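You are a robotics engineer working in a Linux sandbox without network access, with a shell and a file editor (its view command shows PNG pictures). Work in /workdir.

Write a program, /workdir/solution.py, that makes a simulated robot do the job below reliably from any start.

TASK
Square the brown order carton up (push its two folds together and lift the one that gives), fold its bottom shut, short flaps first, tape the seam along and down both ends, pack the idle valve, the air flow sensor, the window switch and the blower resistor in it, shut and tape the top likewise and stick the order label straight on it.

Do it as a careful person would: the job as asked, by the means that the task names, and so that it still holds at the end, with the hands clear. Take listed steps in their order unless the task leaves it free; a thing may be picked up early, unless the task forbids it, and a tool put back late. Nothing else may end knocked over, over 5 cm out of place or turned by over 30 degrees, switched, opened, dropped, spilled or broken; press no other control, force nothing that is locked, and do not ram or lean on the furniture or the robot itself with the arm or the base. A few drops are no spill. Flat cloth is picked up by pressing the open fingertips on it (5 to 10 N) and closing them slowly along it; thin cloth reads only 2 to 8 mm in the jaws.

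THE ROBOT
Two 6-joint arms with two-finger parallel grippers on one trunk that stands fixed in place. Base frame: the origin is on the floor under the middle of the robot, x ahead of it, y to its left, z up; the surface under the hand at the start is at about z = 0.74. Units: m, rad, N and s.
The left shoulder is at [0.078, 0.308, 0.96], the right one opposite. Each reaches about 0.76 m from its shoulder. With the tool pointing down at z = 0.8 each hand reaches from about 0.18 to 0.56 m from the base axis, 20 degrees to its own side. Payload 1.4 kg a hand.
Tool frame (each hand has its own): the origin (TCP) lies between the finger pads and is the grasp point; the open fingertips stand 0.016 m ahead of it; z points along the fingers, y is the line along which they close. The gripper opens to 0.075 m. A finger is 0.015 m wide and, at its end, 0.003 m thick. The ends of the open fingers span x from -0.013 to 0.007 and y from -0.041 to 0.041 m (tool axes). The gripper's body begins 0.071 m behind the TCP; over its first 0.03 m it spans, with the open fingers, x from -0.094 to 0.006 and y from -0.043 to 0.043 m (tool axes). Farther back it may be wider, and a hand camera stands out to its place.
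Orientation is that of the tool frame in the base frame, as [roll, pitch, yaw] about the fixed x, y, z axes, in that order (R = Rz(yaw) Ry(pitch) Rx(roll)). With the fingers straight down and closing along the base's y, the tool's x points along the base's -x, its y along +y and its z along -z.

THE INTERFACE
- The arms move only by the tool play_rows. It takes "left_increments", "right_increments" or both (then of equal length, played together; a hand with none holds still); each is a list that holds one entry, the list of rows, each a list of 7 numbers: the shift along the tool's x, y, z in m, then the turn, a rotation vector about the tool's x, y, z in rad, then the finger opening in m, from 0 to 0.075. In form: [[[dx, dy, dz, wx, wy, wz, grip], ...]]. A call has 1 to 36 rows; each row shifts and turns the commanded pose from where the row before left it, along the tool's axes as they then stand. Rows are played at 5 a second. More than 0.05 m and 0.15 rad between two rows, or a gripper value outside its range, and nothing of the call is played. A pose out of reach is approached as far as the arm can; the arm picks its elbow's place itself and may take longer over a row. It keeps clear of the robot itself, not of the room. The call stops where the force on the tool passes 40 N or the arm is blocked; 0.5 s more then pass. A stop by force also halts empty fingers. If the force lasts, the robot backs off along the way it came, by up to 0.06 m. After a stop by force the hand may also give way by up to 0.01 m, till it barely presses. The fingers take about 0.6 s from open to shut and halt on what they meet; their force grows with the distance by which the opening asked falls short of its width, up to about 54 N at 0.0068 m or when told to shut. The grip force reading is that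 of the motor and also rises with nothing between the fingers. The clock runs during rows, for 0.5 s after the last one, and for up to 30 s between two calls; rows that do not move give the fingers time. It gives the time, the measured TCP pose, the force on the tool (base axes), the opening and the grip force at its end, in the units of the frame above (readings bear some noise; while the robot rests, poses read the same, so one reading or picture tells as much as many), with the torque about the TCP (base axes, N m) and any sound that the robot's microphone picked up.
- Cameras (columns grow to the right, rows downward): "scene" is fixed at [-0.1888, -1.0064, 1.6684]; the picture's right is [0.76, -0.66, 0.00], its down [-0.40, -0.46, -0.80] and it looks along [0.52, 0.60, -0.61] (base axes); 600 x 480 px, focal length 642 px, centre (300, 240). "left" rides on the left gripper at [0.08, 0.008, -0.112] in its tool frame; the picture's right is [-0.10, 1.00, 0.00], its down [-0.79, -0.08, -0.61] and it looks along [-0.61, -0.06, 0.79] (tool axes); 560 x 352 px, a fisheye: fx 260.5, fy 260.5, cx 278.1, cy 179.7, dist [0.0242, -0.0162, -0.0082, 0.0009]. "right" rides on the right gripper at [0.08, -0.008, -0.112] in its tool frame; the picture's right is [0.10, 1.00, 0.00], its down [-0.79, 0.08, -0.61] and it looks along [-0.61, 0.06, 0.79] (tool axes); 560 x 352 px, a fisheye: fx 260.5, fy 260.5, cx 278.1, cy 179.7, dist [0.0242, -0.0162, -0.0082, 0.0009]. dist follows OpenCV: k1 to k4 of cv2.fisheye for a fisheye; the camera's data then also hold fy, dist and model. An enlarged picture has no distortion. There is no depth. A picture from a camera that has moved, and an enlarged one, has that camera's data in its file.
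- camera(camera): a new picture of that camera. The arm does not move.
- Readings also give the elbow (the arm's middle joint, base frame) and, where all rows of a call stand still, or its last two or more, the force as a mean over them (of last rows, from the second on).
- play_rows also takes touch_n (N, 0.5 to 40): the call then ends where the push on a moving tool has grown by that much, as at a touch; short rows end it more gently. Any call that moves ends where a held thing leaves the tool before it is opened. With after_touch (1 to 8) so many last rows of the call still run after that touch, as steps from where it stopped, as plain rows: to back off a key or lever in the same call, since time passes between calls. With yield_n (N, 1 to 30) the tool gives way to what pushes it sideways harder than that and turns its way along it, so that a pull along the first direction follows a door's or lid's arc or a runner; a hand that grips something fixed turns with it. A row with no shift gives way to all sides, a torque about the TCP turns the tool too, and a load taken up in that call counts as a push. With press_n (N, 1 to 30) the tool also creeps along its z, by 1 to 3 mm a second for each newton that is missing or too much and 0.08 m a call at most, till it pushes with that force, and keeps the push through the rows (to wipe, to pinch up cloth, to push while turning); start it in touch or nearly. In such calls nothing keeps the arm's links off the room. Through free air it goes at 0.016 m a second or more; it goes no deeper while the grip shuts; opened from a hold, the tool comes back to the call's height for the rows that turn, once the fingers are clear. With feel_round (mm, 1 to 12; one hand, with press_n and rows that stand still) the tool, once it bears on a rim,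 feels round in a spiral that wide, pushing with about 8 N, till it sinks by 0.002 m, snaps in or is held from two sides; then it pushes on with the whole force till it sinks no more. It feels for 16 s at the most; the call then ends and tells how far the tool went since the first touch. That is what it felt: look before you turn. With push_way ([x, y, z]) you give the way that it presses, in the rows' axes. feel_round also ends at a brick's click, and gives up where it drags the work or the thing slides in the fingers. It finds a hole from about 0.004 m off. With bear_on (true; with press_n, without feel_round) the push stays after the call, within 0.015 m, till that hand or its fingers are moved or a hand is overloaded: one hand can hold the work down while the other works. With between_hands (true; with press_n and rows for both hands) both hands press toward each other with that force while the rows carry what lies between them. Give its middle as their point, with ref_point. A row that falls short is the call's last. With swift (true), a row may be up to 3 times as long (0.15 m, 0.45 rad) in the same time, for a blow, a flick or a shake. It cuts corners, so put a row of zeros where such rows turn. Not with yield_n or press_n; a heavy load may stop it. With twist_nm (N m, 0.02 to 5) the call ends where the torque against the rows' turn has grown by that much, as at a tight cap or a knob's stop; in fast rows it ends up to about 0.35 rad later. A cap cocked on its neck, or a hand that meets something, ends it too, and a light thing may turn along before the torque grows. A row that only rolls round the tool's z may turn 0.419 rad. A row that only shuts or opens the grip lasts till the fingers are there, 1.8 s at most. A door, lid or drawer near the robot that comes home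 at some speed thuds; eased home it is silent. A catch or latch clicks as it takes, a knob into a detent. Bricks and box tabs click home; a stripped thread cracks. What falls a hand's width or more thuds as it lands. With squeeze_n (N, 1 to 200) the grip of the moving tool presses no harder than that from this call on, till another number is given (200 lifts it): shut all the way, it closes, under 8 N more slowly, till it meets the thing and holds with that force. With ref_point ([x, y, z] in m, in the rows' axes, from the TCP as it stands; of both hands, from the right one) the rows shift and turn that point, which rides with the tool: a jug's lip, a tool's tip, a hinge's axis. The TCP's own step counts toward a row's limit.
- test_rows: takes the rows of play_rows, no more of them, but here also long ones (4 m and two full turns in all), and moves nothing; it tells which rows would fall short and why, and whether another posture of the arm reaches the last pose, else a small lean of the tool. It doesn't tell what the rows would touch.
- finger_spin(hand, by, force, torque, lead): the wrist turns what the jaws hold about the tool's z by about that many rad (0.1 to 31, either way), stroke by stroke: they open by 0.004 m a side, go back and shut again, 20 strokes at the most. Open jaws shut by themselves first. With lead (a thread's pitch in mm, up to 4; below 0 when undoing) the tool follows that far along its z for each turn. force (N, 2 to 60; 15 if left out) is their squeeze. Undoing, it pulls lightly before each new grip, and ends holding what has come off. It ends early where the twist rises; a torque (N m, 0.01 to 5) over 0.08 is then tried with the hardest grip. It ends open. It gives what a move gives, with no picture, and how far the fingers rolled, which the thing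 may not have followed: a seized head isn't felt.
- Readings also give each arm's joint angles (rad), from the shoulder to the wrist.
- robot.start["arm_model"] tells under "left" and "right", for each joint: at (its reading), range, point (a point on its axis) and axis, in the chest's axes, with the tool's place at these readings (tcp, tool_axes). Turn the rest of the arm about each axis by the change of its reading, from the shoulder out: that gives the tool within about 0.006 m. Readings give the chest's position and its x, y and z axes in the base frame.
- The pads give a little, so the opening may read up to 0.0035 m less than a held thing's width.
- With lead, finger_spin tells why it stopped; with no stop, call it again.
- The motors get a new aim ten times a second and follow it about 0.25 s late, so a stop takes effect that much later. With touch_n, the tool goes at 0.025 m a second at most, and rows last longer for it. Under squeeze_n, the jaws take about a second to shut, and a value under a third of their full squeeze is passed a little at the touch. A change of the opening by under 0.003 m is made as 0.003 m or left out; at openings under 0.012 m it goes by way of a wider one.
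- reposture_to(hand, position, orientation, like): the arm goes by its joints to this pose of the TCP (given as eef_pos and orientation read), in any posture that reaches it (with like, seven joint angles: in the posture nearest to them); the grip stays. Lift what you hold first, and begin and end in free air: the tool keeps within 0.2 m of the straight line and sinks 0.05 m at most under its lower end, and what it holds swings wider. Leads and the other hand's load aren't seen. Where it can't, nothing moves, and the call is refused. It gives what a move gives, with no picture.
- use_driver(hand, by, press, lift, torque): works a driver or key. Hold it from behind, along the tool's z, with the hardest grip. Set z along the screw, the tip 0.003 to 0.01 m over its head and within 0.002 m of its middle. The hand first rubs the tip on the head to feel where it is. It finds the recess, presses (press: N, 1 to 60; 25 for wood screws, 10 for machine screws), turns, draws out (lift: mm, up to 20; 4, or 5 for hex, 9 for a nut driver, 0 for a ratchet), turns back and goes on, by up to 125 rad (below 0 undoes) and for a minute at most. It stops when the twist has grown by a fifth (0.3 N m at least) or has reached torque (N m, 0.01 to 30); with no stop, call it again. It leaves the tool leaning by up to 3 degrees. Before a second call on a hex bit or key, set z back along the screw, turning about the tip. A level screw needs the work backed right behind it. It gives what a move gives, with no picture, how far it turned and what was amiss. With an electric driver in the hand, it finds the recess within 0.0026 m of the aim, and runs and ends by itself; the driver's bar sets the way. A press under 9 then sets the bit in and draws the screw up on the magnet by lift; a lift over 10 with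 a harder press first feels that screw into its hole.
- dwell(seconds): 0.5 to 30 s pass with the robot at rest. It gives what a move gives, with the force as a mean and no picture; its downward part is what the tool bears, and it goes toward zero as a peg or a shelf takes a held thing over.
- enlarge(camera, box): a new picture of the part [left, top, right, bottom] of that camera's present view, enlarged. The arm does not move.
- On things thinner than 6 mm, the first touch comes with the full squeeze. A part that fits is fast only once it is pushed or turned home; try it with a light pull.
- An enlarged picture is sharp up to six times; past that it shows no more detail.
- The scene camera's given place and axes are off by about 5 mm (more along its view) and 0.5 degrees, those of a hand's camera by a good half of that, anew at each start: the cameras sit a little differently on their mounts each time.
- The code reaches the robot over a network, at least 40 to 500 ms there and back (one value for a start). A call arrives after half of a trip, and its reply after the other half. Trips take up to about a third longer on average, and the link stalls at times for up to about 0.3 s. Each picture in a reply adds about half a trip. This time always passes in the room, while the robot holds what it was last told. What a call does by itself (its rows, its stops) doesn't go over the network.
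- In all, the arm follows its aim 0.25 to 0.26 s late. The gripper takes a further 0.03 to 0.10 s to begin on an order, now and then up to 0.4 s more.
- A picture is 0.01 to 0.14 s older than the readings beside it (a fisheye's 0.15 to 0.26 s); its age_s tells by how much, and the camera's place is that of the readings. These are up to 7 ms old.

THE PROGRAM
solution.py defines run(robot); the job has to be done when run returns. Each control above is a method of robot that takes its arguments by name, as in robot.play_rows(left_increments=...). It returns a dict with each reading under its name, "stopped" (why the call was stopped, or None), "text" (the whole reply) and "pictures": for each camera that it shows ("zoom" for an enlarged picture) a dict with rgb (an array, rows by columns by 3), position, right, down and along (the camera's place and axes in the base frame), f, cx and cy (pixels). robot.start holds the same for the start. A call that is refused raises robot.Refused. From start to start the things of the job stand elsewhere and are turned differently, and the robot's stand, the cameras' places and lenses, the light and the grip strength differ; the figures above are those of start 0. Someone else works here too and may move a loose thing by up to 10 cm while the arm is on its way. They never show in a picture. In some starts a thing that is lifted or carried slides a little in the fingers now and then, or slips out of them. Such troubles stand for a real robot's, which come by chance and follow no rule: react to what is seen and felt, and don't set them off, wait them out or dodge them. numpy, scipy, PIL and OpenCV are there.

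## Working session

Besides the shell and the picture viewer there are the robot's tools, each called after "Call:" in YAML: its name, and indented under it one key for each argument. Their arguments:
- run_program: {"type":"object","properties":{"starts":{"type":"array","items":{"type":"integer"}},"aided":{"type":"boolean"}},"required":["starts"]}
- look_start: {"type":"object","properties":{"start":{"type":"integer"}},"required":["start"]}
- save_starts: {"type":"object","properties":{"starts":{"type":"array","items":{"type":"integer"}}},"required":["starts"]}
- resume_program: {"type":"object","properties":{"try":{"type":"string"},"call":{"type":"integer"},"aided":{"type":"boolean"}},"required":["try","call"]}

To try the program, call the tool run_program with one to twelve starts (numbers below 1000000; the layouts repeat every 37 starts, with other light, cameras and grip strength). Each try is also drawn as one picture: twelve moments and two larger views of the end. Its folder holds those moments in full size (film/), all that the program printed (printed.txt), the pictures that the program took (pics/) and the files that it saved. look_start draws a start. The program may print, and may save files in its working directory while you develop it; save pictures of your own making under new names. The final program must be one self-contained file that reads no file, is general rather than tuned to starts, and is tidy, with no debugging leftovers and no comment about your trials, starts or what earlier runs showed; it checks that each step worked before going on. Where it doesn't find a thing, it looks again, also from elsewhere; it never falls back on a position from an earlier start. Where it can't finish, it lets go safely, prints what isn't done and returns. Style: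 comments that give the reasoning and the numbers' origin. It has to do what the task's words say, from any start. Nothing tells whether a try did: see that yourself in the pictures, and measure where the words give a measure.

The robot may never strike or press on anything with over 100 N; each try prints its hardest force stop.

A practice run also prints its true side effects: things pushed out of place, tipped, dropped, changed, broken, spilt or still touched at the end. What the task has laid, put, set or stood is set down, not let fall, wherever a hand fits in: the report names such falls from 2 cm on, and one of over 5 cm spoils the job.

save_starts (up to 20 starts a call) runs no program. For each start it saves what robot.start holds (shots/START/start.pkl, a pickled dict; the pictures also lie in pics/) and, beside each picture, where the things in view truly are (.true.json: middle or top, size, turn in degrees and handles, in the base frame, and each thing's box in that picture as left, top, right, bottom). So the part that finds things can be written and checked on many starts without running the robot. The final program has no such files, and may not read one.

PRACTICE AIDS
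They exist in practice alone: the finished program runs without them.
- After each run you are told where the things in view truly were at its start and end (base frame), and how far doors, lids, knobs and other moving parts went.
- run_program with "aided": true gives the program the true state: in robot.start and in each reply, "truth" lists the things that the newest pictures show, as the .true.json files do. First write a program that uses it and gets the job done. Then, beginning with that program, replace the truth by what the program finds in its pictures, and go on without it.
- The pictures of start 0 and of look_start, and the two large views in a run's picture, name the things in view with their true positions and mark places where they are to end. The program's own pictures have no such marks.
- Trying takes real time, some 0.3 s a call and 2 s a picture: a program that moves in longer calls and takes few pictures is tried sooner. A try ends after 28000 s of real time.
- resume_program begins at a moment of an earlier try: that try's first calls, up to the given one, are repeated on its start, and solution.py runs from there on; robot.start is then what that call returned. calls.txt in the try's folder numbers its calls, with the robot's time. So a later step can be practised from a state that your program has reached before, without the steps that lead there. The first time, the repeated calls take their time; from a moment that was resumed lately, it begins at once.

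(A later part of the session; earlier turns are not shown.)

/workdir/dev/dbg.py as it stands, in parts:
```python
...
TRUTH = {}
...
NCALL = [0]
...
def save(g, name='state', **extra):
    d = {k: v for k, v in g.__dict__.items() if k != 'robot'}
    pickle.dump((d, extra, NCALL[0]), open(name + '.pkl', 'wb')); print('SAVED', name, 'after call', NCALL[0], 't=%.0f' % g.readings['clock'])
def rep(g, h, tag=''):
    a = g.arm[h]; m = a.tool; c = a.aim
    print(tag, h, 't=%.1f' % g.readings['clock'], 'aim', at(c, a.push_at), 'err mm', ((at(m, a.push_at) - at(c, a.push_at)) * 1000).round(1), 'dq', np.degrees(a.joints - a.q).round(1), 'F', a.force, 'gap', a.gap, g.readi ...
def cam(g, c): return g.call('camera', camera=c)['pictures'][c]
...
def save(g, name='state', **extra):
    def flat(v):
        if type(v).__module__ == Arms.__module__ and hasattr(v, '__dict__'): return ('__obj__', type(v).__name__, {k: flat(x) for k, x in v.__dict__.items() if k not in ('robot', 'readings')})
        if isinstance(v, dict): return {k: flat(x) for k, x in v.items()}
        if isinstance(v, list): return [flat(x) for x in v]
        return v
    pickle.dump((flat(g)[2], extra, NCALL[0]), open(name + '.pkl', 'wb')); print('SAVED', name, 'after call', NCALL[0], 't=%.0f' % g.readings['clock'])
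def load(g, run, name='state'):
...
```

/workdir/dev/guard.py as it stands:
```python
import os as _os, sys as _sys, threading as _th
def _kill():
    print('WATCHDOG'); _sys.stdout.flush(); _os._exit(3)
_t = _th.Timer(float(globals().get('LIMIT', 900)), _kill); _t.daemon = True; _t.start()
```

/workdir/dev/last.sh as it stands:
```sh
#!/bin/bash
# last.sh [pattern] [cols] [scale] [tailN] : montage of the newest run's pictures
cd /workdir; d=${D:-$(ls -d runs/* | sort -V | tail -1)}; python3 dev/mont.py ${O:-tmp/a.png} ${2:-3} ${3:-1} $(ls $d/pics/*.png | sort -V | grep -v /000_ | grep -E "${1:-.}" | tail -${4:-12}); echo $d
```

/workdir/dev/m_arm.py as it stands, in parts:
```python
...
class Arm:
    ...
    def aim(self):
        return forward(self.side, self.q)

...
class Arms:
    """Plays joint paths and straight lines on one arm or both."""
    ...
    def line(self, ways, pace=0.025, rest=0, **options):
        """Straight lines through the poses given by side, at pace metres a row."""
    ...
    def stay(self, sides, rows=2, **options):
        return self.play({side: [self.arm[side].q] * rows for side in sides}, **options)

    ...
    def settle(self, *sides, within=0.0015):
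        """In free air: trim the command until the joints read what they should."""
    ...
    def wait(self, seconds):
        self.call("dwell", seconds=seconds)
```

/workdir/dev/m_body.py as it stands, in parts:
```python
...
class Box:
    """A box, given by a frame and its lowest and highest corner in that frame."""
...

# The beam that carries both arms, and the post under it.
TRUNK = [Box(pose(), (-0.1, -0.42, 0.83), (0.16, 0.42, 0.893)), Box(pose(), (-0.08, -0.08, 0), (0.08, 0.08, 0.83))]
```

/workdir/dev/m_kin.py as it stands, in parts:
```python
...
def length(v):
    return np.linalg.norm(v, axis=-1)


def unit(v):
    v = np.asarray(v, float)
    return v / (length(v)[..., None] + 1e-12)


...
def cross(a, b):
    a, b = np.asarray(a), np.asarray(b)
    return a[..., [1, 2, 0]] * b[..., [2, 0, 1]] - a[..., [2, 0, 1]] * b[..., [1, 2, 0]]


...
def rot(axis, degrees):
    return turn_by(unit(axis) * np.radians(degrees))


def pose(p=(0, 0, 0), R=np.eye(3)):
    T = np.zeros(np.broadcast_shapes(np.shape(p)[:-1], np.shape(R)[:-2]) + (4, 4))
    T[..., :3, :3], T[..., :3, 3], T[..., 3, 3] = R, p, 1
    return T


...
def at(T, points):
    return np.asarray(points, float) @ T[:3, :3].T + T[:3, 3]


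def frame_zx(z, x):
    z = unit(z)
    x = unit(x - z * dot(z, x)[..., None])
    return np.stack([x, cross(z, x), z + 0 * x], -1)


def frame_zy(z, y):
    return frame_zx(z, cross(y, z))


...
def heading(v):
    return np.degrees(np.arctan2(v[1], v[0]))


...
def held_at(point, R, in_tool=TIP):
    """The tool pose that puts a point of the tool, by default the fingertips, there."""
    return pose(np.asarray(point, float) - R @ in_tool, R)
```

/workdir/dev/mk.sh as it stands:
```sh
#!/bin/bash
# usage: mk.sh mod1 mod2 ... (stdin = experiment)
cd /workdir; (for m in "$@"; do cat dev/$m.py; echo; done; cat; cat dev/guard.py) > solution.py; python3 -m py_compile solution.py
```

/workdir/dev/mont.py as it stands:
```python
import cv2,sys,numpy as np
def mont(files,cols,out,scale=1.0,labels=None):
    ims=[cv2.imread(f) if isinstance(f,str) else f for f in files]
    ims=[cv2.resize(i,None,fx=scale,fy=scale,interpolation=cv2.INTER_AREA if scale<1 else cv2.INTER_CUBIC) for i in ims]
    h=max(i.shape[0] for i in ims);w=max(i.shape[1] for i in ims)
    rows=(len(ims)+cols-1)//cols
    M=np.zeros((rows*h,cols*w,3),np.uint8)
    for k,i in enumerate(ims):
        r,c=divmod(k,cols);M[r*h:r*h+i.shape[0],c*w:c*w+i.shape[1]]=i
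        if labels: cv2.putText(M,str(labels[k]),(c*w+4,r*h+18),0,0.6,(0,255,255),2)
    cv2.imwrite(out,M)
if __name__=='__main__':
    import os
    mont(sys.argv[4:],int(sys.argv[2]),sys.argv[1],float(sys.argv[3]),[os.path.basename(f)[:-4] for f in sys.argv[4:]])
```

```bash
cd /workdir && python3 - <<'E'
s=open('dev/m_body.py').read()
i=s.index('# The beam that')
s=s[:i]+'''# The beam that carries both arms, and the mast behind them, as the scene camera shows them.
TRUNK = [Box(pose(), (-0.1, -0.44, 0.77), (0.17, 0.44, 0.85)), Box(pose(), (-0.1, -0.06, 0), (0.02, 0.06, 1.7))]
'''
open('dev/m_body.py','w').write(s)
E
cat >> dev/dbg.py <<'E'
def box_true(g):
    """box frame from the truth of whatever is in view: origin mid walls, x along, z bottom->top"""
    TRUTH.clear()
    for c in ('scene','left','right'): cam(g,c)
    short = lambda k: ''.join(w[0] for w in k.split())
    print('   t=%.1f' % g.readings['clock'], ' '.join('%s=%.0f' % (short(k), t['now']) for k, t in sorted(TRUTH.items(), key=lambda x: x[0].split()[::-1]) if 'now' in t))
    return box_of(TRUTH)
def box_of(TRUTH):
    M={'left wall':None}
    A=[];B=[]
    for w,(x,y,h) in {'front':(0,.085,.0505),'back':(0,-.085,.0505),'left':(-.12,0,.0465),'right':(.12,0,.0465)}.items():
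        if w+' wall' in TRUTH: A.append([x,y,0]);B.append(TRUTH[w+' wall']['centre'])
        for e,s in (('bottom',-1),('top',1)):
            k='%s %s flap'%(w,e)
            if k in TRUTH: A.append([x,y,s*h]);B.append(TRUTH[k]['pivot'])
    A=np.array(A,float);B=np.array(B)
    if len(A)<3: return None
    R=Rotation.align_vectors(B-B.mean(0),A-A.mean(0))[0].as_matrix();T=pose(B.mean(0)-R@A.mean(0),R)
    print('      box',T[:3,3],'x',T[:3,0].round(2),'yaw %.1f'%heading(T[:3,0]),'z',T[:3,2].round(2),'n',len(A),'res %.1f'%(1000*length(at(T,A)-B).max()))
    return T
E
dev/mk.sh m_kin m_arm m_body dbg x_gun <<'E'
def run(robot):
    g=Arms(robot); R=g.arm['right']; L=g.arm['left']; NCALL[0]+=42
    cmd=pickle.load(open('/workdir/runs/017_start12/state.pkl','rb'))[0]
    for h in SIDES: g.arm[h].sent=cmd[h]
    B=box_true(g); u,v=B[:3,0],B[:3,2]; zt=.744
    c=B[:3,3]+.02*Z
    RR=frame_zy(-u*np.cos(.6)+v*np.sin(.6),Z)
    if RR[0,0]>0: RR=RR@rot(Z,180)
    RL=frame_zy(u-Z*1.2+.35*v,-u)
    g.line({'right':[held_at(c+.2*u+.12*Z,R.aim[:3,:3]),held_at(c+.2*u+.06*Z,RR),held_at(c+.15*u,RR)],'left':[held_at(c-.16*u+.14*Z,RL)]*2+[held_at(c-.145*u,RL)]},grip={'right':.06,'left':0})
    g.line({'right':held_at(c+.124*u,RR),'left':held_at(c-.124*u,RL)},pace=.005); rep(g,'right');rep(g,'left');box_true(g)
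    g.stay(SIDES,5,push={'right':-6*u,'left':6*u}); rep(g,'right');rep(g,'left');box_true(g)
    goal=np.array([.40,-.10,zt+.165])
    def P(t,dz=0):
        c1=c+.06*Z; m=c1+(goal-c1)*min(1,t*1.5)+dz*Z; Q=rot(u,-90*t)
        return {'right':held_at(m+.124*u,Q@RR),'left':held_at(m-.124*u,RL)}
    R.weight=L.weight=.55
    for t in (0,.33,.66,1): g.line(P(t),pace=.012); rep(g,'right');rep(g,'left');box_true(g)
    g.line(P(1,-.035),pace=.005);box_true(g)
    R.weight=L.weight=0
    g.stay(SIDES,5,push={'right':0*u,'left':0*u})
    g.line({'right':[pose(.04*u)@R.aim,pose(.06*u+.08*Z-.05*v)@R.aim],'left':[pose(-.04*u)@L.aim,pose(-.06*u+.08*Z-.05*v)@L.aim]},pace=.015)
    B=box_true(g); save(g,B=B)
E
```

```text
(no output)
```

Call:
resume_program:
  try: "017_start12"
  call: 42
  aided: true

```text
start 12: the program ran to its end; ended at 109 s after 37 calls; force stops 0; side effects: none; picture: runs/022_start12/film.png
truly, at the start (base frame, m): idle valve middle [0.483, 0.214, 0.759], turned 80.0 degrees; brown order carton inside top [0.418, 0.004, 0.829], turned -80.0 degrees; air flow sensor middle [0.234, 0.353, 0.754], turned 81.0 degrees; window switch middle [0.346, 0.389, 0.756], turned 45.0 degrees; blower resistor middle [0.275, 0.27, 0.756], turned 174.0 degrees; order label middle [0.566, 0.279, 0.816], turned -80.0 degrees; brown order carton front bottom flap middle [0.37, -0.005, 0.743], turned to 0.0 degrees (shut 90.0, open 0.0); brown order carton left bottom flap middle [0.367, 0.03, 0.749], turned to 0.0 degrees (shut 90.0, open 0.0); brown order carton back bottom flap middle [0.4, -0.172, 0.752], turned to 0.0 degrees (shut 90.0, open 0.0); brown order carton left wall middle [0.456, 0.046, 0.749], turned to 2.0 degrees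 (shut 90.0, open 0.0); brown order carton right bottom flap middle [0.41, -0.206, 0.746], turned to -0.0 degrees (shut 90.0, open 0.0); brown order carton back wall middle [0.492, -0.155, 0.752], turned to 178.0 degrees (shut 90.0, open 0.0); brown order carton right wall middle [0.498, -0.19, 0.746], turned to 2.0 degrees (shut 90.0, open 0.0); brown order carton left top flap middle [0.544, 0.062, 0.749], turned to 0.0 degrees (shut 90.0, open 0.0); brown order carton front top flap middle [0.554, 0.028, 0.743], turned to 0.0 degrees (shut 90.0, open 0.0); label feeder middle [0.592, 0.284, 0.778], turned -80.0 degrees
truly, at the end (base frame, m): idle valve middle [0.483, 0.223, 0.759], turned 93.0 degrees; air flow sensor middle [0.234, 0.353, 0.754], turned 81.0 degrees; window switch middle [0.346, 0.389, 0.756], turned 45.0 degrees; blower resistor middle [0.275, 0.27, 0.756], turned 174.0 degrees; order label middle [0.566, 0.28, 0.816], turned -80.0 degrees; brown order carton right wall middle [0.41, -0.243, 0.829], turned to 93.7 degrees (shut 90.0, open 0.0); brown order carton right bottom flap middle [0.32, -0.25, 0.829], turned to 0.0 degrees (shut 90.0, open 0.0); brown order carton left bottom flap middle [0.303, -0.007, 0.829], turned to -0.0 degrees (shut 90.0, open 0.0); brown order carton left wall middle [0.392, 0.0, 0.829], turned to 93.7 degrees (shut 90.0, open 0.0); brown order carton right top flap middle [0.5, -0.237, 0.829], turned to -0.0 degrees (shut 90.0, open 0.0); brown order carton back wall middle [0.401, -0.116, 0.916], turned to 86.3 degrees (shut 90.0, open 0.0); brown order carton back bottom flap middle [0.307, -0.123, 0.916], turned to 0.1 degrees (shut 90.0, open 0.0); brown order carton left top flap middle [0.482, 0.006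, 0.829], turned to 1.2 degrees (shut 90.0, open 0.0); brown order carton back top flap middle [0.494, -0.109, 0.917], turned to -1.0 degrees (shut 90.0, open 0.0); brown order carton front bottom flap middle [0.308, -0.134, 0.743], turned to 1.0 degrees (shut 90.0, open 0.0); red tape gun middle [0.554, -0.42, 0.77], turned 20.0 degrees
truly, parts that move: brown order carton front bottom flap turns from 90 (shut) to 0 (open) degrees: 0 at the start, 0 to 1.6 on the way, 1 at the end; brown order carton left bottom flap turns from 90 (shut) to 0 (open) degrees: 0 at the start, 0 to 0 on the way, -0 at the end; brown order carton back bottom flap turns from 90 (shut) to 0 (open) degrees: 0 at the start, 0 to 0.1 on the way, 0.1 at the end; brown order carton left wall turns from 90 (shut) to 0 (open) degrees: 2 at the start, 2 to 135 on the way, 93.7 at the end; brown order carton right bottom flap turns from 90 (shut) to 0 (open) degrees: -0 at the start, -0 to -0 on the way, 0 at the end; brown order carton back wall turns from 90 (shut) to 0 (open) degrees: 178 at the start, 45 to 178 on the way, 86.3 at the end; brown order carton right wall turns from 90 (shut) to 0 (open) degrees: 2 at the start, 2 to 135 on the way, 93.7 at the end; brown order carton left top flap turns from 90 (shut) to 0 (open) degrees: 0 at the start, 0 to 1.3 on the way, 1.2 at the end
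[ 1.  -7.1  3.9] gap 0.0597 0.0
 left t=89.7 aim [0.4581 0.1553 0.8486] err mm [-5.8 -1.9 -5.8] dq [-0.3  0.3  0.9 -0.2 -0.  -0.2] F [-2.6  6.2  1.5] gap 0.0 42.9
   t=89.7 bbf=-0 fbf=1 lbf=-0 rbf=0 btf=-1 ltf=1 rtf=-0 bw=89 lw=91 rw=91
      box [0.4707 0.0342 0.8296] x [ 0.1 -1.   0. ] yaw -84.5 z [1.  0.1 0. ] n 10 res 2.6
 right t=91.8 aim [ 0.4808 -0.0916  0.9108] err mm [-0.2 -0.4 -0.2] dq [-0.   0.1  0.2 -0.4 -0.1  0.2] F [ 3.3 -5.9 -4.1] gap 0.0597 0.2
 left t=91.8 aim [0.4581 0.1553 0.9086] err mm [ 1.2 -1.7 -3.1] dq [-0.3  0.1  0.6 -1.4  0.2 -0.2] F [-0.4  5.1 -3.9] gap 0.0 42.5
   t=91.8 bbf=-0 lbf=-0 rbf=0 btf=-1 ltf=1 rtf=-0 bw=92 lw=88 rw=88
      box [0.4743 0.0334 0.8958] x [ 0.07 -1.    0.04] yaw -85.7 z [0.99 0.08 0.06] n 9 res 3.4
 right t=94.8 aim [ 0.4464 -0.1569  0.9104] err mm [2.8 0.9 2.3] dq [ 0.2  0.  -0.1 -1.6 -0.2  0.8] F [-0.2 -3.2 -4.1] gap 0.0597 0.3
 left t=94.8 aim [0.4237 0.0901 0.9082] err mm [-4.3 -3.3 -3.6] dq [-0.3  0.7 -0.1  0.4 -0.9  0.3] F [ 6.1  5.2 -1.3] gap 0.0 42.7
   t=94.8 bbf=-0 fbf=1 lbf=-0 rbf=0 btf=-1 ltf=1 rtf=-0 bw=92 lw=88 rw=88
      box [ 0.4339 -0.0305  0.8937] x [ 0.09 -0.99  0.05] yaw -84.8 z [ 0.9   0.06 -0.43] n 10 res 3.4
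 right t=97.9 aim [ 0.412  -0.2222  0.9101] err mm [-2.6 10.1  6.7] dq [1.2 0.2 0.1 0.9 2.3 0.4] F [-2.7  2.1  0.2] gap 0.0597 0.1
 left t=97.9 aim [0.3894 0.0248 0.9079] err mm [  0.4 -15.8   9.6] dq [-0.9  0.2 -0.4 -2.7 -2.5 -0.5] F [ 6.6 -0.2  0. ] gap 0.0 42.5
   t=97.9 bbf=0 fbf=1 lbf=-0 rbf=0 btf=-1 ftf=1 ltf=1 rtf=-0 bw=64 lw=116 rw=116
      box [ 0.399  -0.1007  0.8652] x [ 0.01 -0.98 -0.17] yaw -89.5 z [ 1.    0.01 -0.  ] n 11 res 28.8
 right t=101.2 aim [ 0.4113 -0.2235  0.9101] err mm [ 0.9 11.6 11.2] dq [ 1.1  0.1 -0.   1.4  3.6 -0.5] F [-5.7  0.3  2.7] gap 0.0597 0.7
 left t=101.2 aim [0.3887 0.0235 0.9079] err mm [  0.1 -18.1   9.8] dq [-1.2  0.3 -0.3 -3.2 -2.4 -0.9] F [5.2 1.1 0. ] gap 0.0 42.8
   t=101.2 bbf=0 fbf=1 lbf=-0 rbf=0 btf=-1 ftf=1 ltf=1 rtf=-0 bw=66 lw=114 rw=114
      box [ 0.3983 -0.1043  0.8649] x [ 0.02 -0.98 -0.18] yaw -88.8 z [ 1.    0.02 -0.  ] n 11 res 27.8
   t=103.7 bbf=0 fbf=1 lbf=-0 rbf=0 btf=-1 ftf=1 ltf=1 rtf=-0 bw=63 lw=117 rw=117
      box [ 0.4017 -0.1043  0.8446] x [ 0.06 -1.   -0.02] yaw -86.6 z [ 1.    0.06 -0.  ] n 11 res 30.9
   t=108.4 bbf=0 fbf=1 lbf=-0 rbf=0 btf=-1 ltf=1 rtf=-0 bw=86 lw=94 rw=94
      box [ 0.4012 -0.1208  0.8295] x [ 0.08 -1.    0.02] yaw -85.6 z [1.   0.08 0.  ] n 10 res 5.3
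SAVED state after call 79 t=108
```

```bash
cd /workdir && dev/last.sh scene 3 .8 9
```

```text
runs/022_start12
```

View /workdir/tmp/a.png

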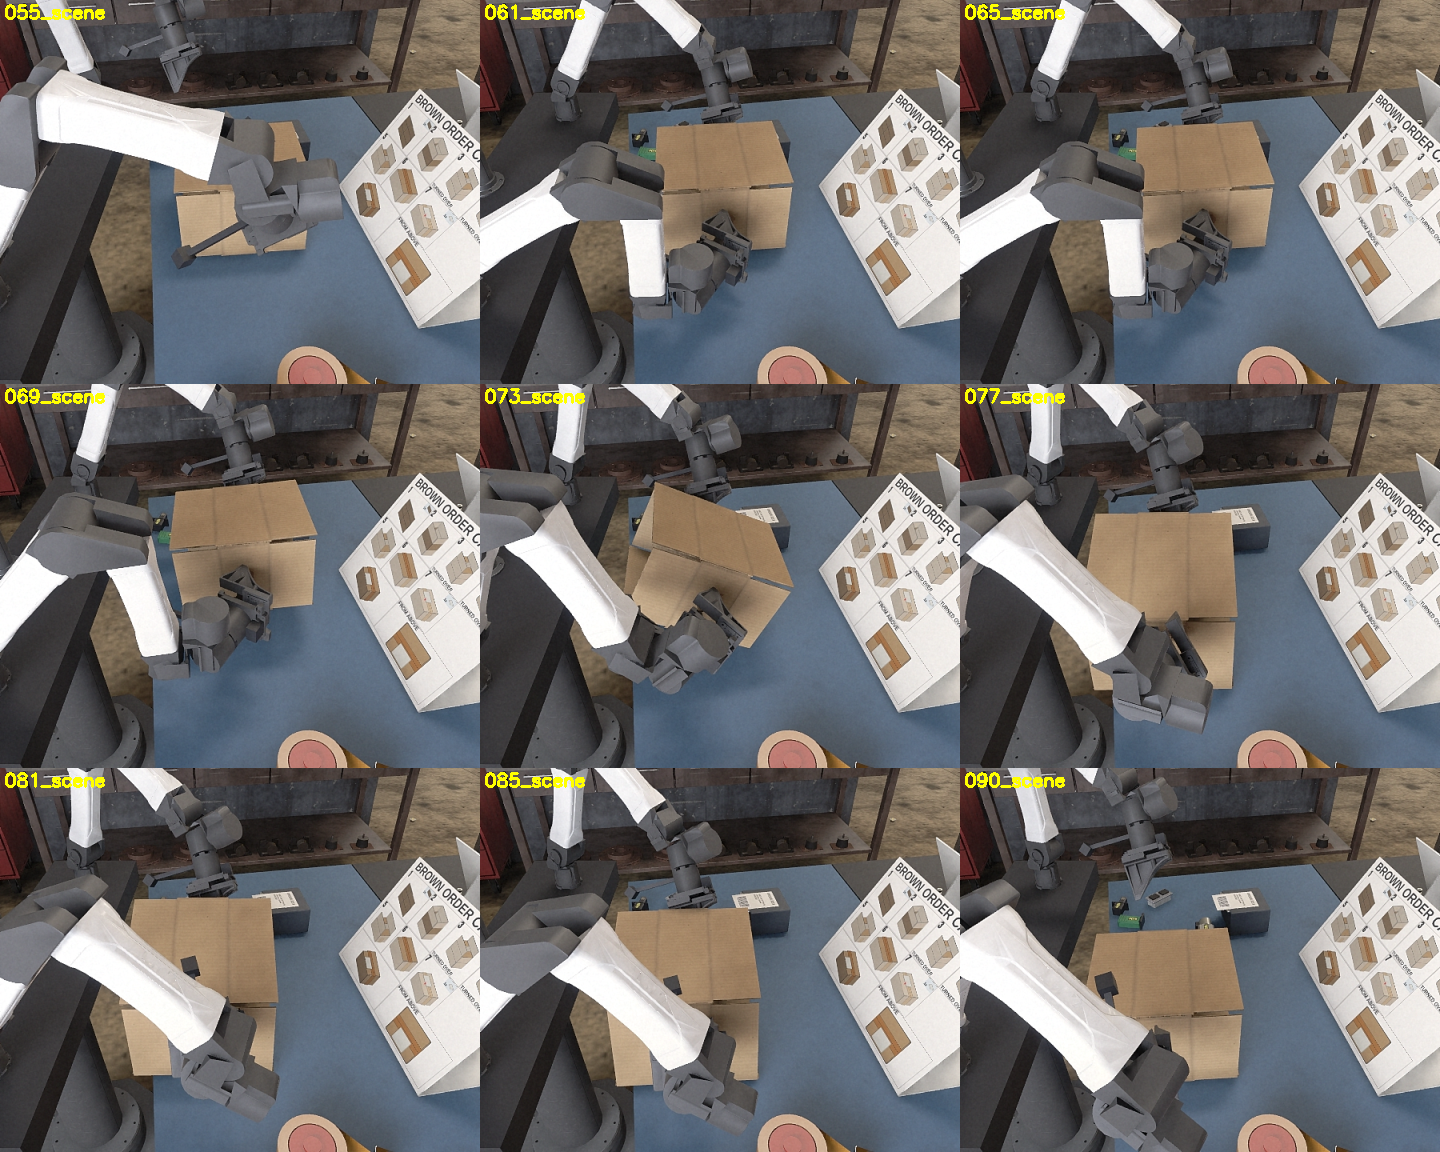

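```bash
cd /workdir && dev/mk.sh m_kin m_arm m_body dbg x_gun <<'E'
def run(robot):
    g=Arms(robot); e=load(g,'022_start12'); R=g.arm['right']; L=g.arm['left']
    B=e['B']; u=unit(B[:3,0]*[1,1,0]);v=cross(Z,u); zt=.744
    c=B[:3,3]-.03*v; c[2]=zt+.088
    RR=frame_zy(-u-Z*1.0+.3*v,-u); RL=frame_zy(u-Z*1.0+.3*v,-u)
    g.line({'right':[held_at(c+.19*u+.05*Z,RR),held_at(c+.145*u,RR)],'left':[held_at(c-.19*u+.05*Z,RL),held_at(c-.145*u,RL)]},grip={'right':0,'left':0})
    g.settle(*SIDES)
    P=lambda m:{'right':held_at(m+.124*u,RR),'left':held_at(m-.124*u,RL)}
    g.line(P(c),pace=.005)
    g.stay(SIDES,5,push={'right':-5*u,'left':5*u}); rep(g,'right');rep(g,'left');box_true(g)
    R.weight=L.weight=.55
    for dz in (.03,.06,.09,.11,.125): g.line(P(c+dz*Z+.25*dz*v),pace=.008); box_true(g)
    for k in range(3): g.wait(.5); box_true(g)
    rep(g,'right');rep(g,'left')
    m=c+.03*v; m[2]=zt+.165
    g.line(P(m),pace=.006);box_true(g)
    R.weight=L.weight=0
    g.stay(SIDES,5,push={'right':0*u,'left':0*u})
    g.line({'right':[pose(.04*u)@R.aim,pose(.06*u+.06*Z)@R.aim],'left':[pose(-.04*u)@L.aim,pose(-.06*u+.06*Z)@L.aim]},pace=.015)
    B=box_true(g); save(g,B=B)
E
```

```text
(no output)
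```

Call:
resume_program:
  try: "022_start12"
  call: 79
  aided: true

```text
start 12: the program ran to its end; ended at 139 s after 50 calls; force stops 0; side effects: none; picture: runs/023_start12/film.png
truly, at the start (base frame, m): idle valve middle [0.483, 0.214, 0.759], turned 80.0 degrees; brown order carton inside top [0.418, 0.004, 0.829], turned -80.0 degrees; air flow sensor middle [0.234, 0.353, 0.754], turned 81.0 degrees; window switch middle [0.346, 0.389, 0.756], turned 45.0 degrees; blower resistor middle [0.275, 0.27, 0.756], turned 174.0 degrees; order label middle [0.566, 0.279, 0.816], turned -80.0 degrees; brown order carton front bottom flap middle [0.37, -0.005, 0.743], turned to 0.0 degrees (shut 90.0, open 0.0); brown order carton left bottom flap middle [0.367, 0.03, 0.749], turned to 0.0 degrees (shut 90.0, open 0.0); brown order carton back bottom flap middle [0.4, -0.172, 0.752], turned to 0.0 degrees (shut 90.0, open 0.0); brown order carton left wall middle [0.456, 0.046, 0.749], turned to 2.0 degrees (shut 90.0, open 0.0); brown order carton right bottom flap middle [0.41, -0.206, 0.746], turned to -0.0 degrees (shut 90.0, open 0.0); brown order carton back wall middle [0.492, -0.155, 0.752], turned to 178.0 degrees (shut 90.0, open 0.0); brown order carton right wall middle [0.498, -0.19, 0.746], turned to 2.0 degrees (shut 90.0, open 0.0); brown order carton left top flap middle [0.544, 0.062, 0.749], turned to 0.0 degrees (shut 90.0, open 0.0); brown order carton front top flap middle [0.554, 0.028, 0.743], turned to 0.0 degrees (shut 90.0, open 0.0); label feeder middle [0.592, 0.284, 0.778], turned -80.0 degrees
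truly, at the end (base frame, m): brown order carton middle [0.319, -0.123, 0.877], turned -90.0 degrees; idle valve middle [0.483, 0.223, 0.759], turned 93.0 degrees; air flow sensor middle [0.234, 0.353, 0.754], turned 81.0 degrees; blower resistor middle [0.275, 0.27, 0.756], turned 174.0 degrees; order label middle [0.566, 0.28, 0.816], turned -80.0 degrees; brown order carton right bottom flap middle [0.406, -0.239, 0.967], turned to 0.0 degrees (shut 90.0, open 0.0); brown order carton left bottom flap middle [0.406, 0.005, 0.967], turned to -0.0 degrees (shut 90.0, open 0.0); brown order carton left wall middle [0.406, 0.005, 0.877], turned to 94.1 degrees (shut 90.0, open 0.0); brown order carton right wall middle [0.406, -0.239, 0.877], turned to 94.1 degrees (shut 90.0, open 0.0); brown order carton left top flap middle [0.406, 0.004, 0.787], turned to 1.2 degrees (shut 90.0, open 0.0); brown order carton right top flap middle [0.406, -0.239, 0.787], turned to -0.0 degrees (shut 90.0, open 0.0); brown order carton front bottom flap middle [0.32, -0.123, 0.971], turned to 1.0 degrees (shut 90.0, open 0.0); brown order carton back bottom flap middle [0.492, -0.111, 0.971], turned to 0.1 degrees (shut 90.0, open 0.0); brown order carton back wall middle [0.492, -0.111, 0.877], turned to 85.9 degrees (shut 90.0, open 0.0); brown order carton front top flap middle [0.32, -0.123, 0.783], turned to 1.6 degrees (shut 90.0, open 0.0); red tape gun middle [0.554, -0.42, 0.77], turned 20.0 degrees
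truly, parts that move: brown order carton front bottom flap turns from 90 (shut) to 0 (open) degrees: 0 at the start, 0 to 1.3 on the way, 1 at the end; brown order carton left bottom flap turns from 90 (shut) to 0 (open) degrees: 0 at the start, 0 to 0 on the way, -0 at the end; brown order carton back bottom flap turns from 90 (shut) to 0 (open) degrees: 0 at the start, 0 to 0.1 on the way, 0.1 at the end; brown order carton left wall turns from 90 (shut) to 0 (open) degrees: 2 at the start, 2 to 117.4 on the way, 94.1 at the end; brown order carton right bottom flap turns from 90 (shut) to 0 (open) degrees: -0 at the start, -0 to -0 on the way, 0 at the end; brown order carton back wall turns from 90 (shut) to 0 (open) degrees: 178 at the start, 62.6 to 178 on the way, 85.9 at the end; brown order carton right wall turns from 90 (shut) to 0 (open) degrees: 2 at the start, 2 to 117.4 on the way, 94.1 at the end; brown order carton left top flap turns from 90 (shut) to 0 (open) degrees: 0 at the start, 0 to 1.3 on the way, 1.2 at the end
  4.2  1.9] dq [ 0.5 -0.4  0.3 -0.2  0.3  0.9] F [ 2.7 -3.6 -1.9] gap 0.0 44.6
 left t=119.5 aim [0.3618 0.0006 0.832 ] err mm [ 1.  -6.1  2.7] dq [-0.7  0.1 -0.2 -1.2  0.2 -0.3] F [-4.1  4.3  0. ] gap 0.0 42.0
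   t=119.5 bbf=0 fbf=1 lbf=-0 rbf=0 btf=-1 ftf=1 ltf=1 rtf=-0 bw=86 lw=94 rw=94
      box [ 0.401  -0.1189  0.8294] x [ 0.07 -1.    0.02] yaw -86.2 z [1.   0.07 0.  ] n 11 res 4.4
   t=121.2 bbf=0 fbf=1 lbf=-0 rbf=0 btf=-1 ftf=1 ltf=1 rtf=-0 bw=86 lw=94 rw=94
      box [ 0.4042 -0.1178  0.8508] x [ 0.05 -1.   -0.  ] yaw -87.2 z [ 0.99  0.05 -0.16] n 11 res 4.9
   t=123.0 bbf=0 fbf=1 lbf=-0 rbf=0 btf=-1 ltf=1 rtf=-0 bw=86 lw=94 rw=94
      box [ 0.4084 -0.1172  0.8757] x [ 0.04 -1.   -0.01] yaw -87.7 z [ 0.93  0.04 -0.38] n 10 res 5.6
   t=124.7 bbf=0 fbf=1 lbf=-0 rbf=0 btf=-1 ftf=1 ltf=1 rtf=-0 bw=86 lw=94 rw=94
      box [ 0.4093 -0.1177  0.8984] x [ 0.03 -1.    0.01] yaw -88.4 z [ 0.72  0.01 -0.69] n 11 res 5.1
   t=126.2 bbf=0 fbf=1 lbf=-0 rbf=0 btf=-1 ftf=1 ltf=1 rtf=-0 bw=86 lw=94 rw=94
      box [ 0.4005 -0.1182  0.9139] x [ 0.01 -1.    0.02] yaw -89.3 z [ 0.26 -0.02 -0.96] n 11 res 4.9
   t=127.4 bbf=0 fbf=1 lbf=-0 rbf=0 btf=-1 ftf=1 ltf=1 rtf=-0 bw=86 lw=94 rw=94
      box [ 0.4044 -0.1181  0.9295] x [ 0.01 -1.    0.02] yaw -89.6 z [ 0.26 -0.02 -0.97] n 11 res 5.4
   t=128.8 bbf=0 fbf=1 lbf=-0 rbf=0 btf=-1 ftf=1 ltf=1 rtf=-0 bw=86 lw=94 rw=94
      box [ 0.404  -0.1181  0.9295] x [ 0.01 -1.    0.02] yaw -89.7 z [ 0.26 -0.02 -0.97] n 11 res 5.7
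   t=130.2 bbf=0 fbf=1 lbf=-0 rbf=0 btf=-1 ftf=1 ltf=1 rtf=-0 bw=86 lw=94 rw=94
      box [ 0.404  -0.1181  0.9295] x [ 0.01 -1.    0.02] yaw -89.7 z [ 0.26 -0.02 -0.97] n 11 res 5.7
   t=131.5 bbf=0 fbf=1 lbf=-0 rbf=0 btf=-1 ftf=1 ltf=1 rtf=-0 bw=86 lw=94 rw=94
      box [ 0.404  -0.1181  0.9295] x [ 0.01 -1.    0.02] yaw -89.7 z [ 0.26 -0.02 -0.97] n 11 res 5.7
 right t=131.5 aim [ 0.4119 -0.2443  0.957 ] err mm [-5.5  5.2  1.4] dq [ 0.5 -0.   0.2  1.1  0.4  0.7] F [-3.1 -3.3 -3.7] gap 0.0 44.4
 left t=131.5 aim [0.393 0.003 0.957] err mm [-0.8 -4.3  2.2] dq [-0.4  0.  -0.1 -0.6 -0.2 -0.4] F [-2.2  1.6 -4.3] gap 0.0 43.0
   t=134.2 bbf=0 fbf=1 lbf=-0 rbf=0 btf=-1 ftf=5 ltf=1 rtf=-0 bw=85 lw=95 rw=95
      box [ 0.4081 -0.1178  0.8901] x [ 0.02 -1.    0.  ] yaw -89.1 z [ 0.19 -0.   -0.98] n 11 res 6.3
   t=138.7 bbf=0 fbf=1 lbf=-0 rbf=0 ftf=2 ltf=1 rtf=-0 bw=86 lw=94 rw=94
      box [ 0.4058 -0.117   0.8774] x [ 0.02 -1.    0.  ] yaw -89.0 z [-0. -0. -1.] n 10 res 5.0
SAVED state after call 129 t=139
```

```bash
cd /workdir && dev/last.sh scene 4 .55 12; head -8 runs/023*/printed.txt
```

```text
runs/023_start12
 right t=119.5 aim [ 0.3807 -0.2467  0.832 ] err mm [-1.   4.2  1.9] dq [ 0.5 -0.4  0.3 -0.2  0.3  0.9] F [ 2.7 -3.6 -1.9] gap 0.0 44.6
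 left t=119.5 aim [0.3618 0.0006 0.832 ] err mm [ 1.  -6.1  2.7] dq [-0.7  0.1 -0.2 -1.2  0.2 -0.3] F [-4.1  4.3  0. ] gap 0.0 42.0
   t=119.5 bbf=0 fbf=1 lbf=-0 rbf=0 btf=-1 ftf=1 ltf=1 rtf=-0 bw=86 lw=94 rw=94
      box [ 0.401  -0.1189  0.8294] x [ 0.07 -1.    0.02] yaw -86.2 z [1.   0.07 0.  ] n 11 res 4.4
   t=121.2 bbf=0 fbf=1 lbf=-0 rbf=0 btf=-1 ftf=1 ltf=1 rtf=-0 bw=86 lw=94 rw=94
      box [ 0.4042 -0.1178  0.8508] x [ 0.05 -1.   -0.  ] yaw -87.2 z [ 0.99  0.05 -0.16] n 11 res 4.9
   t=123.0 bbf=0 fbf=1 lbf=-0 rbf=0 btf=-1 ltf=1 rtf=-0 bw=86 lw=94 rw=94
      box [ 0.4084 -0.1172  0.8757] x [ 0.04 -1.   -0.01] yaw -87.7 z [ 0.93  0.04 -0.38] n 10 res 5.6
```

View /workdir/tmp/a.png

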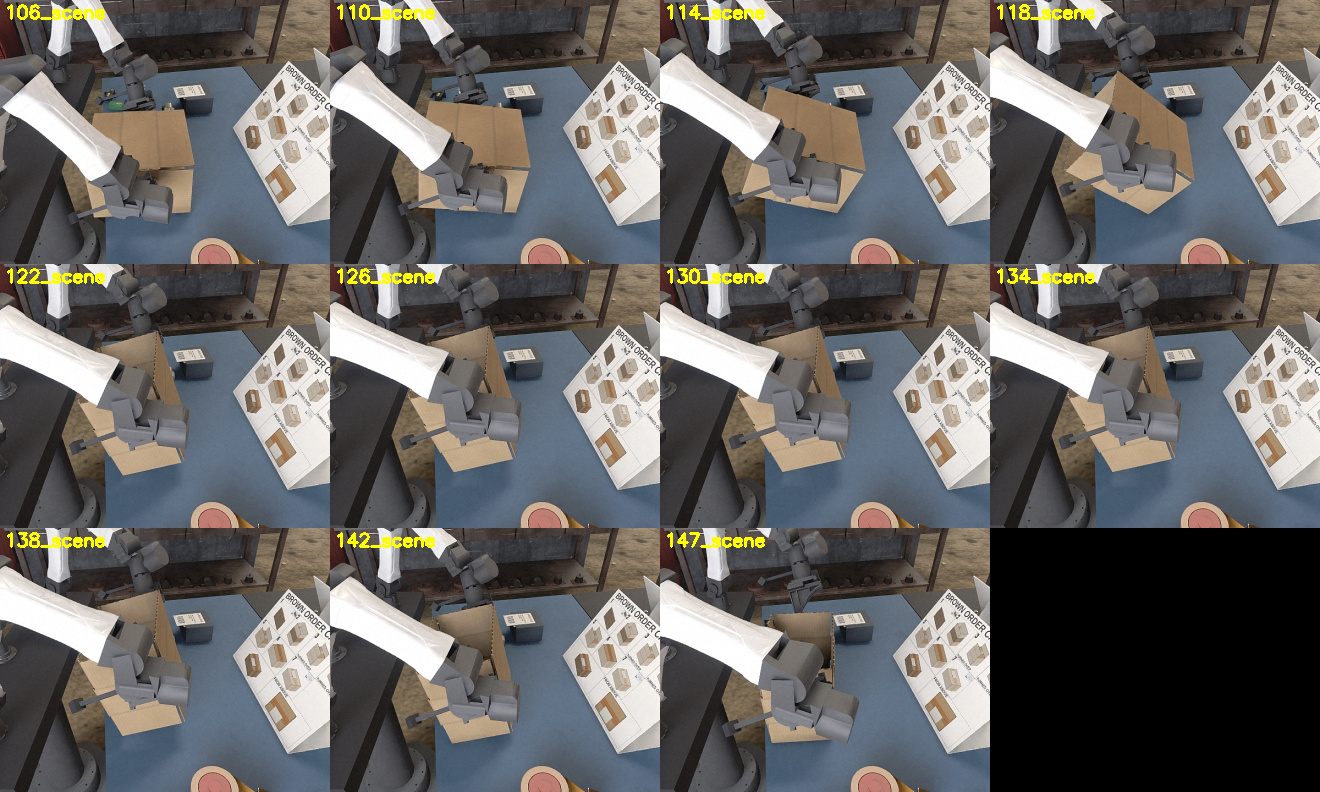

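```bash
cd /workdir && dev/mk.sh m_kin m_arm m_body dbg x_gun <<'E'
def run(robot):
    g=Arms(robot); e=load(g,'023_start12'); R=g.arm['right']; L=g.arm['left']
    B=e['B']; u=unit(B[:3,0]*[1,1,0]);v=cross(Z,u); c=B[:3,3]+(.0465+.004)*Z
    def P(a,r=.06,off=.004):
        o={}; k=np.radians(a); lean=np.radians(np.interp(a,[0,90,135],[55,35,25]))
        for h,s in (('right',1),('left',-1)):
            d=-s*u*np.sin(k)+Z*np.cos(k); n=s*u*np.cos(k)+Z*np.sin(k)
            o[h]=held_at(c+s*.12*u+r*d+off*n,frame_zx(-s*u*np.sin(lean)-Z*np.cos(lean)+.3*v,s*u-.3*v))
        return o
    p=P(0,.06,.03); g.line({h:[pose(.04*Z)@p[h],p[h]] for h in SIDES}); g.line(P(0),pace=.008)
    for a in (20,45,70,90,110,135): g.line(P(a),pace=.008);box_true(g)
    rep(g,'right');rep(g,'left')
    def up(): g.line({h:[P(90,.05,.03)[h],P(30,.04,.05)[h]] for h in SIDES},pace=.015)
    g.wait(30);box_true(g);up();box_true(g);g.wait(10)
    B=box_true(g); save(g,B=B)
E
```

```text
(no output)
```

Call:
resume_program:
  try: "023_start12"
  call: 129
  aided: true

```text
start 12: the program ran to its end; ended at 199 s after 38 calls; force stops 0; side effects: none; picture: runs/024_start12/film.png
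truly, at the start (base frame, m): idle valve middle [0.483, 0.214, 0.759], turned 80.0 degrees; brown order carton inside top [0.418, 0.004, 0.829], turned -80.0 degrees; air flow sensor middle [0.234, 0.353, 0.754], turned 81.0 degrees; window switch middle [0.346, 0.389, 0.756], turned 45.0 degrees; blower resistor middle [0.275, 0.27, 0.756], turned 174.0 degrees; order label middle [0.566, 0.279, 0.816], turned -80.0 degrees; brown order carton front bottom flap middle [0.37, -0.005, 0.743], turned to 0.0 degrees (shut 90.0, open 0.0); brown order carton left bottom flap middle [0.367, 0.03, 0.749], turned to 0.0 degrees (shut 90.0, open 0.0); brown order carton back bottom flap middle [0.4, -0.172, 0.752], turned to 0.0 degrees (shut 90.0, open 0.0); brown order carton left wall middle [0.456, 0.046, 0.749], turned to 2.0 degrees (shut 90.0, open 0.0); brown order carton right bottom flap middle [0.41, -0.206, 0.746], turned to -0.0 degrees (shut 90.0, open 0.0); brown order carton back wall middle [0.492, -0.155, 0.752], turned to 178.0 degrees (shut 90.0, open 0.0); brown order carton right wall middle [0.498, -0.19, 0.746], turned to 2.0 degrees (shut 90.0, open 0.0); brown order carton left top flap middle [0.544, 0.062, 0.749], turned to 0.0 degrees (shut 90.0, open 0.0); brown order carton front top flap middle [0.554, 0.028, 0.743], turned to 0.0 degrees (shut 90.0, open 0.0); label feeder middle [0.592, 0.284, 0.778], turned -80.0 degrees
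truly, at the end (base frame, m): brown order carton middle [0.326, -0.214, 0.877], turned -90.0 degrees; idle valve middle [0.483, 0.223, 0.759], turned 93.0 degrees; brown order carton inside top [0.412, -0.214, 0.922], turned -90.0 degrees; air flow sensor middle [0.234, 0.353, 0.754], turned 81.0 degrees; window switch middle [0.346, 0.389, 0.756], turned 45.0 degrees; blower resistor middle [0.275, 0.27, 0.756], turned 174.0 degrees; order label middle [0.566, 0.28, 0.816], turned -80.0 degrees; brown order carton right bottom flap middle [0.413, -0.308, 0.957], turned to 39.3 degrees (shut 90.0, open 0.0); brown order carton front bottom flap middle [0.325, -0.214, 0.971], turned to -0.8 degrees (shut 90.0, open 0.0); brown order carton back bottom flap middle [0.499, -0.213, 0.971], turned to 0.1 degrees (shut 90.0, open 0.0); brown order carton right wall middle [0.414, -0.336, 0.877], turned to 89.8 degrees (shut 90.0, open 0.0); brown order carton left bottom flap middle [0.412, -0.096, 0.967], turned to 5.4 degrees (shut 90.0, open 0.0); brown order carton back wall middle [0.499, -0.213, 0.877], turned to 90.2 degrees (shut 90.0, open 0.0); brown order carton left wall middle [0.412, -0.092, 0.877], turned to 89.8 degrees (shut 90.0, open 0.0); brown order carton right top flap middle [0.413, -0.336, 0.787], turned to -0.0 degrees (shut 90.0, open 0.0); brown order carton front top flap middle [0.326, -0.214, 0.783], turned to 0.2 degrees (shut 90.0, open 0.0)
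truly, parts that move: brown order carton front bottom flap turns from 90 (shut) to 0 (open) degrees: 0 at the start, -0.8 to 1 on the way, -0.8 at the end; brown order carton left bottom flap turns from 90 (shut) to 0 (open) degrees: 0 at the start, 0 to 18.9 on the way, 5.4 at the end; brown order carton back bottom flap turns from 90 (shut) to 0 (open) degrees: 0 at the start, 0 to 0.1 on the way, 0.1 at the end; brown order carton left wall turns from 90 (shut) to 0 (open) degrees: 2 at the start, 2 to 94.9 on the way, 89.8 at the end; brown order carton right bottom flap turns from 90 (shut) to 0 (open) degrees: -0 at the start, -0 to 83 on the way, 39.3 at the end; brown order carton back wall turns from 90 (shut) to 0 (open) degrees: 178 at the start, 85.1 to 178 on the way, 90.2 at the end; brown order carton right wall turns from 90 (shut) to 0 (open) degrees: 2 at the start, 2 to 94.9 on the way, 89.8 at the end; brown order carton left top flap turns from 90 (shut) to 0 (open) degrees: 0 at the start, 0 to 1.2 on the way, 1.2 at the end
   t=145.2 bbf=0 fbf=1 lbf=8 rbf=10 btf=-1 ftf=2 ltf=1 rtf=-0 bw=88 lw=92 rw=92
      box [ 0.4056 -0.1128  0.8774] x [ 0.01 -1.   -0.  ] yaw -89.6 z [-0.  0. -1.] n 11 res 3.1
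   t=146.9 bbf=0 fbf=1 lbf=10 rbf=35 btf=-1 ftf=1 ltf=1 rtf=-0 bw=88 lw=92 rw=92
      box [ 0.4069 -0.1223  0.8774] x [-0.01 -1.   -0.  ] yaw -90.5 z [-0.  0. -1.] n 11 res 3.2
   t=148.6 bbf=0 fbf=-0 lbf=15 rbf=58 btf=1 ftf=0 ltf=1 rtf=-0 bw=87 lw=93 rw=93
      box [ 0.4096 -0.1308  0.8774] x [-0.01 -1.   -0.  ] yaw -90.4 z [-0.  0. -1.] n 11 res 3.3
   t=150.3 bbf=0 fbf=-1 lbf=7 rbf=39 btf=1 ftf=0 ltf=1 rtf=-0 bw=90 lw=90 rw=90
      box [ 0.4096 -0.1887  0.8774] x [ 0.01 -1.   -0.  ] yaw -89.2 z [-0. -0. -1.] n 11 res 2.3
   t=151.8 bbf=0 fbf=-1 lbf=8 rbf=39 btf=1 ftf=0 ltf=1 rtf=-0 bw=90 lw=90 rw=90
      box [ 0.4112 -0.205   0.8774] x [ 0.01 -1.   -0.  ] yaw -89.5 z [-0. -0. -1.] n 11 res 2.2
   t=153.5 bbf=0 fbf=-1 lbf=5 rbf=40 btf=1 ftf=0 ltf=1 rtf=-0 bw=90 lw=90 rw=90
      box [ 0.4127 -0.2138  0.8774] x [ 0.01 -1.   -0.  ] yaw -89.7 z [-0. -0. -1.] n 11 res 2.3
 right t=153.5 aim [ 0.4071 -0.1917  0.8883] err mm [-0.4  2.4  1.7] dq [-0.2 -0.2 -0.1 -0.   1.1  0.5] F [ 0.4 -0.6  2.8] gap 0.0 45.1
 left t=153.5 aim [ 0.4045 -0.0423  0.8883] err mm [ 3.3 -2.2  3.4] dq [ 0.3  0.4 -1.3  0.7 -0.6  0.3] F [-1.5  2.3 -0.4] gap 0.0 42.1
   t=184.3 bbf=0 fbf=-1 lbf=5 rbf=40 btf=1 ftf=0 ltf=1 rtf=-0 bw=90 lw=90 rw=90
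      box [ 0.4127 -0.2138  0.8774] x [ 0.01 -1.   -0.  ] yaw -89.7 z [-0. -0. -1.] n 11 res 2.3
   t=187.4 bbf=0 fbf=-1 lbf=5 rbf=39 ftf=0 rtf=-0 bw=90 lw=90 rw=90
      box [ 0.4126 -0.214   0.8773] x [ 0.01 -1.    0.  ] yaw -89.7 z [-0. -0. -1.] n 9 res 2.2
   t=198.2 bbf=0 fbf=-1 lbf=5 rbf=39 ftf=0 rtf=-0 bw=90 lw=90 rw=90
      box [ 0.4126 -0.214   0.8773] x [ 0.01 -1.    0.  ] yaw -89.7 z [-0. -0. -1.] n 9 res 2.2
SAVED state after call 167 t=198
```

```bash
cd /workdir && dev/last.sh 'scene|left' 4 .7 12
```

```text
runs/024_start12
```

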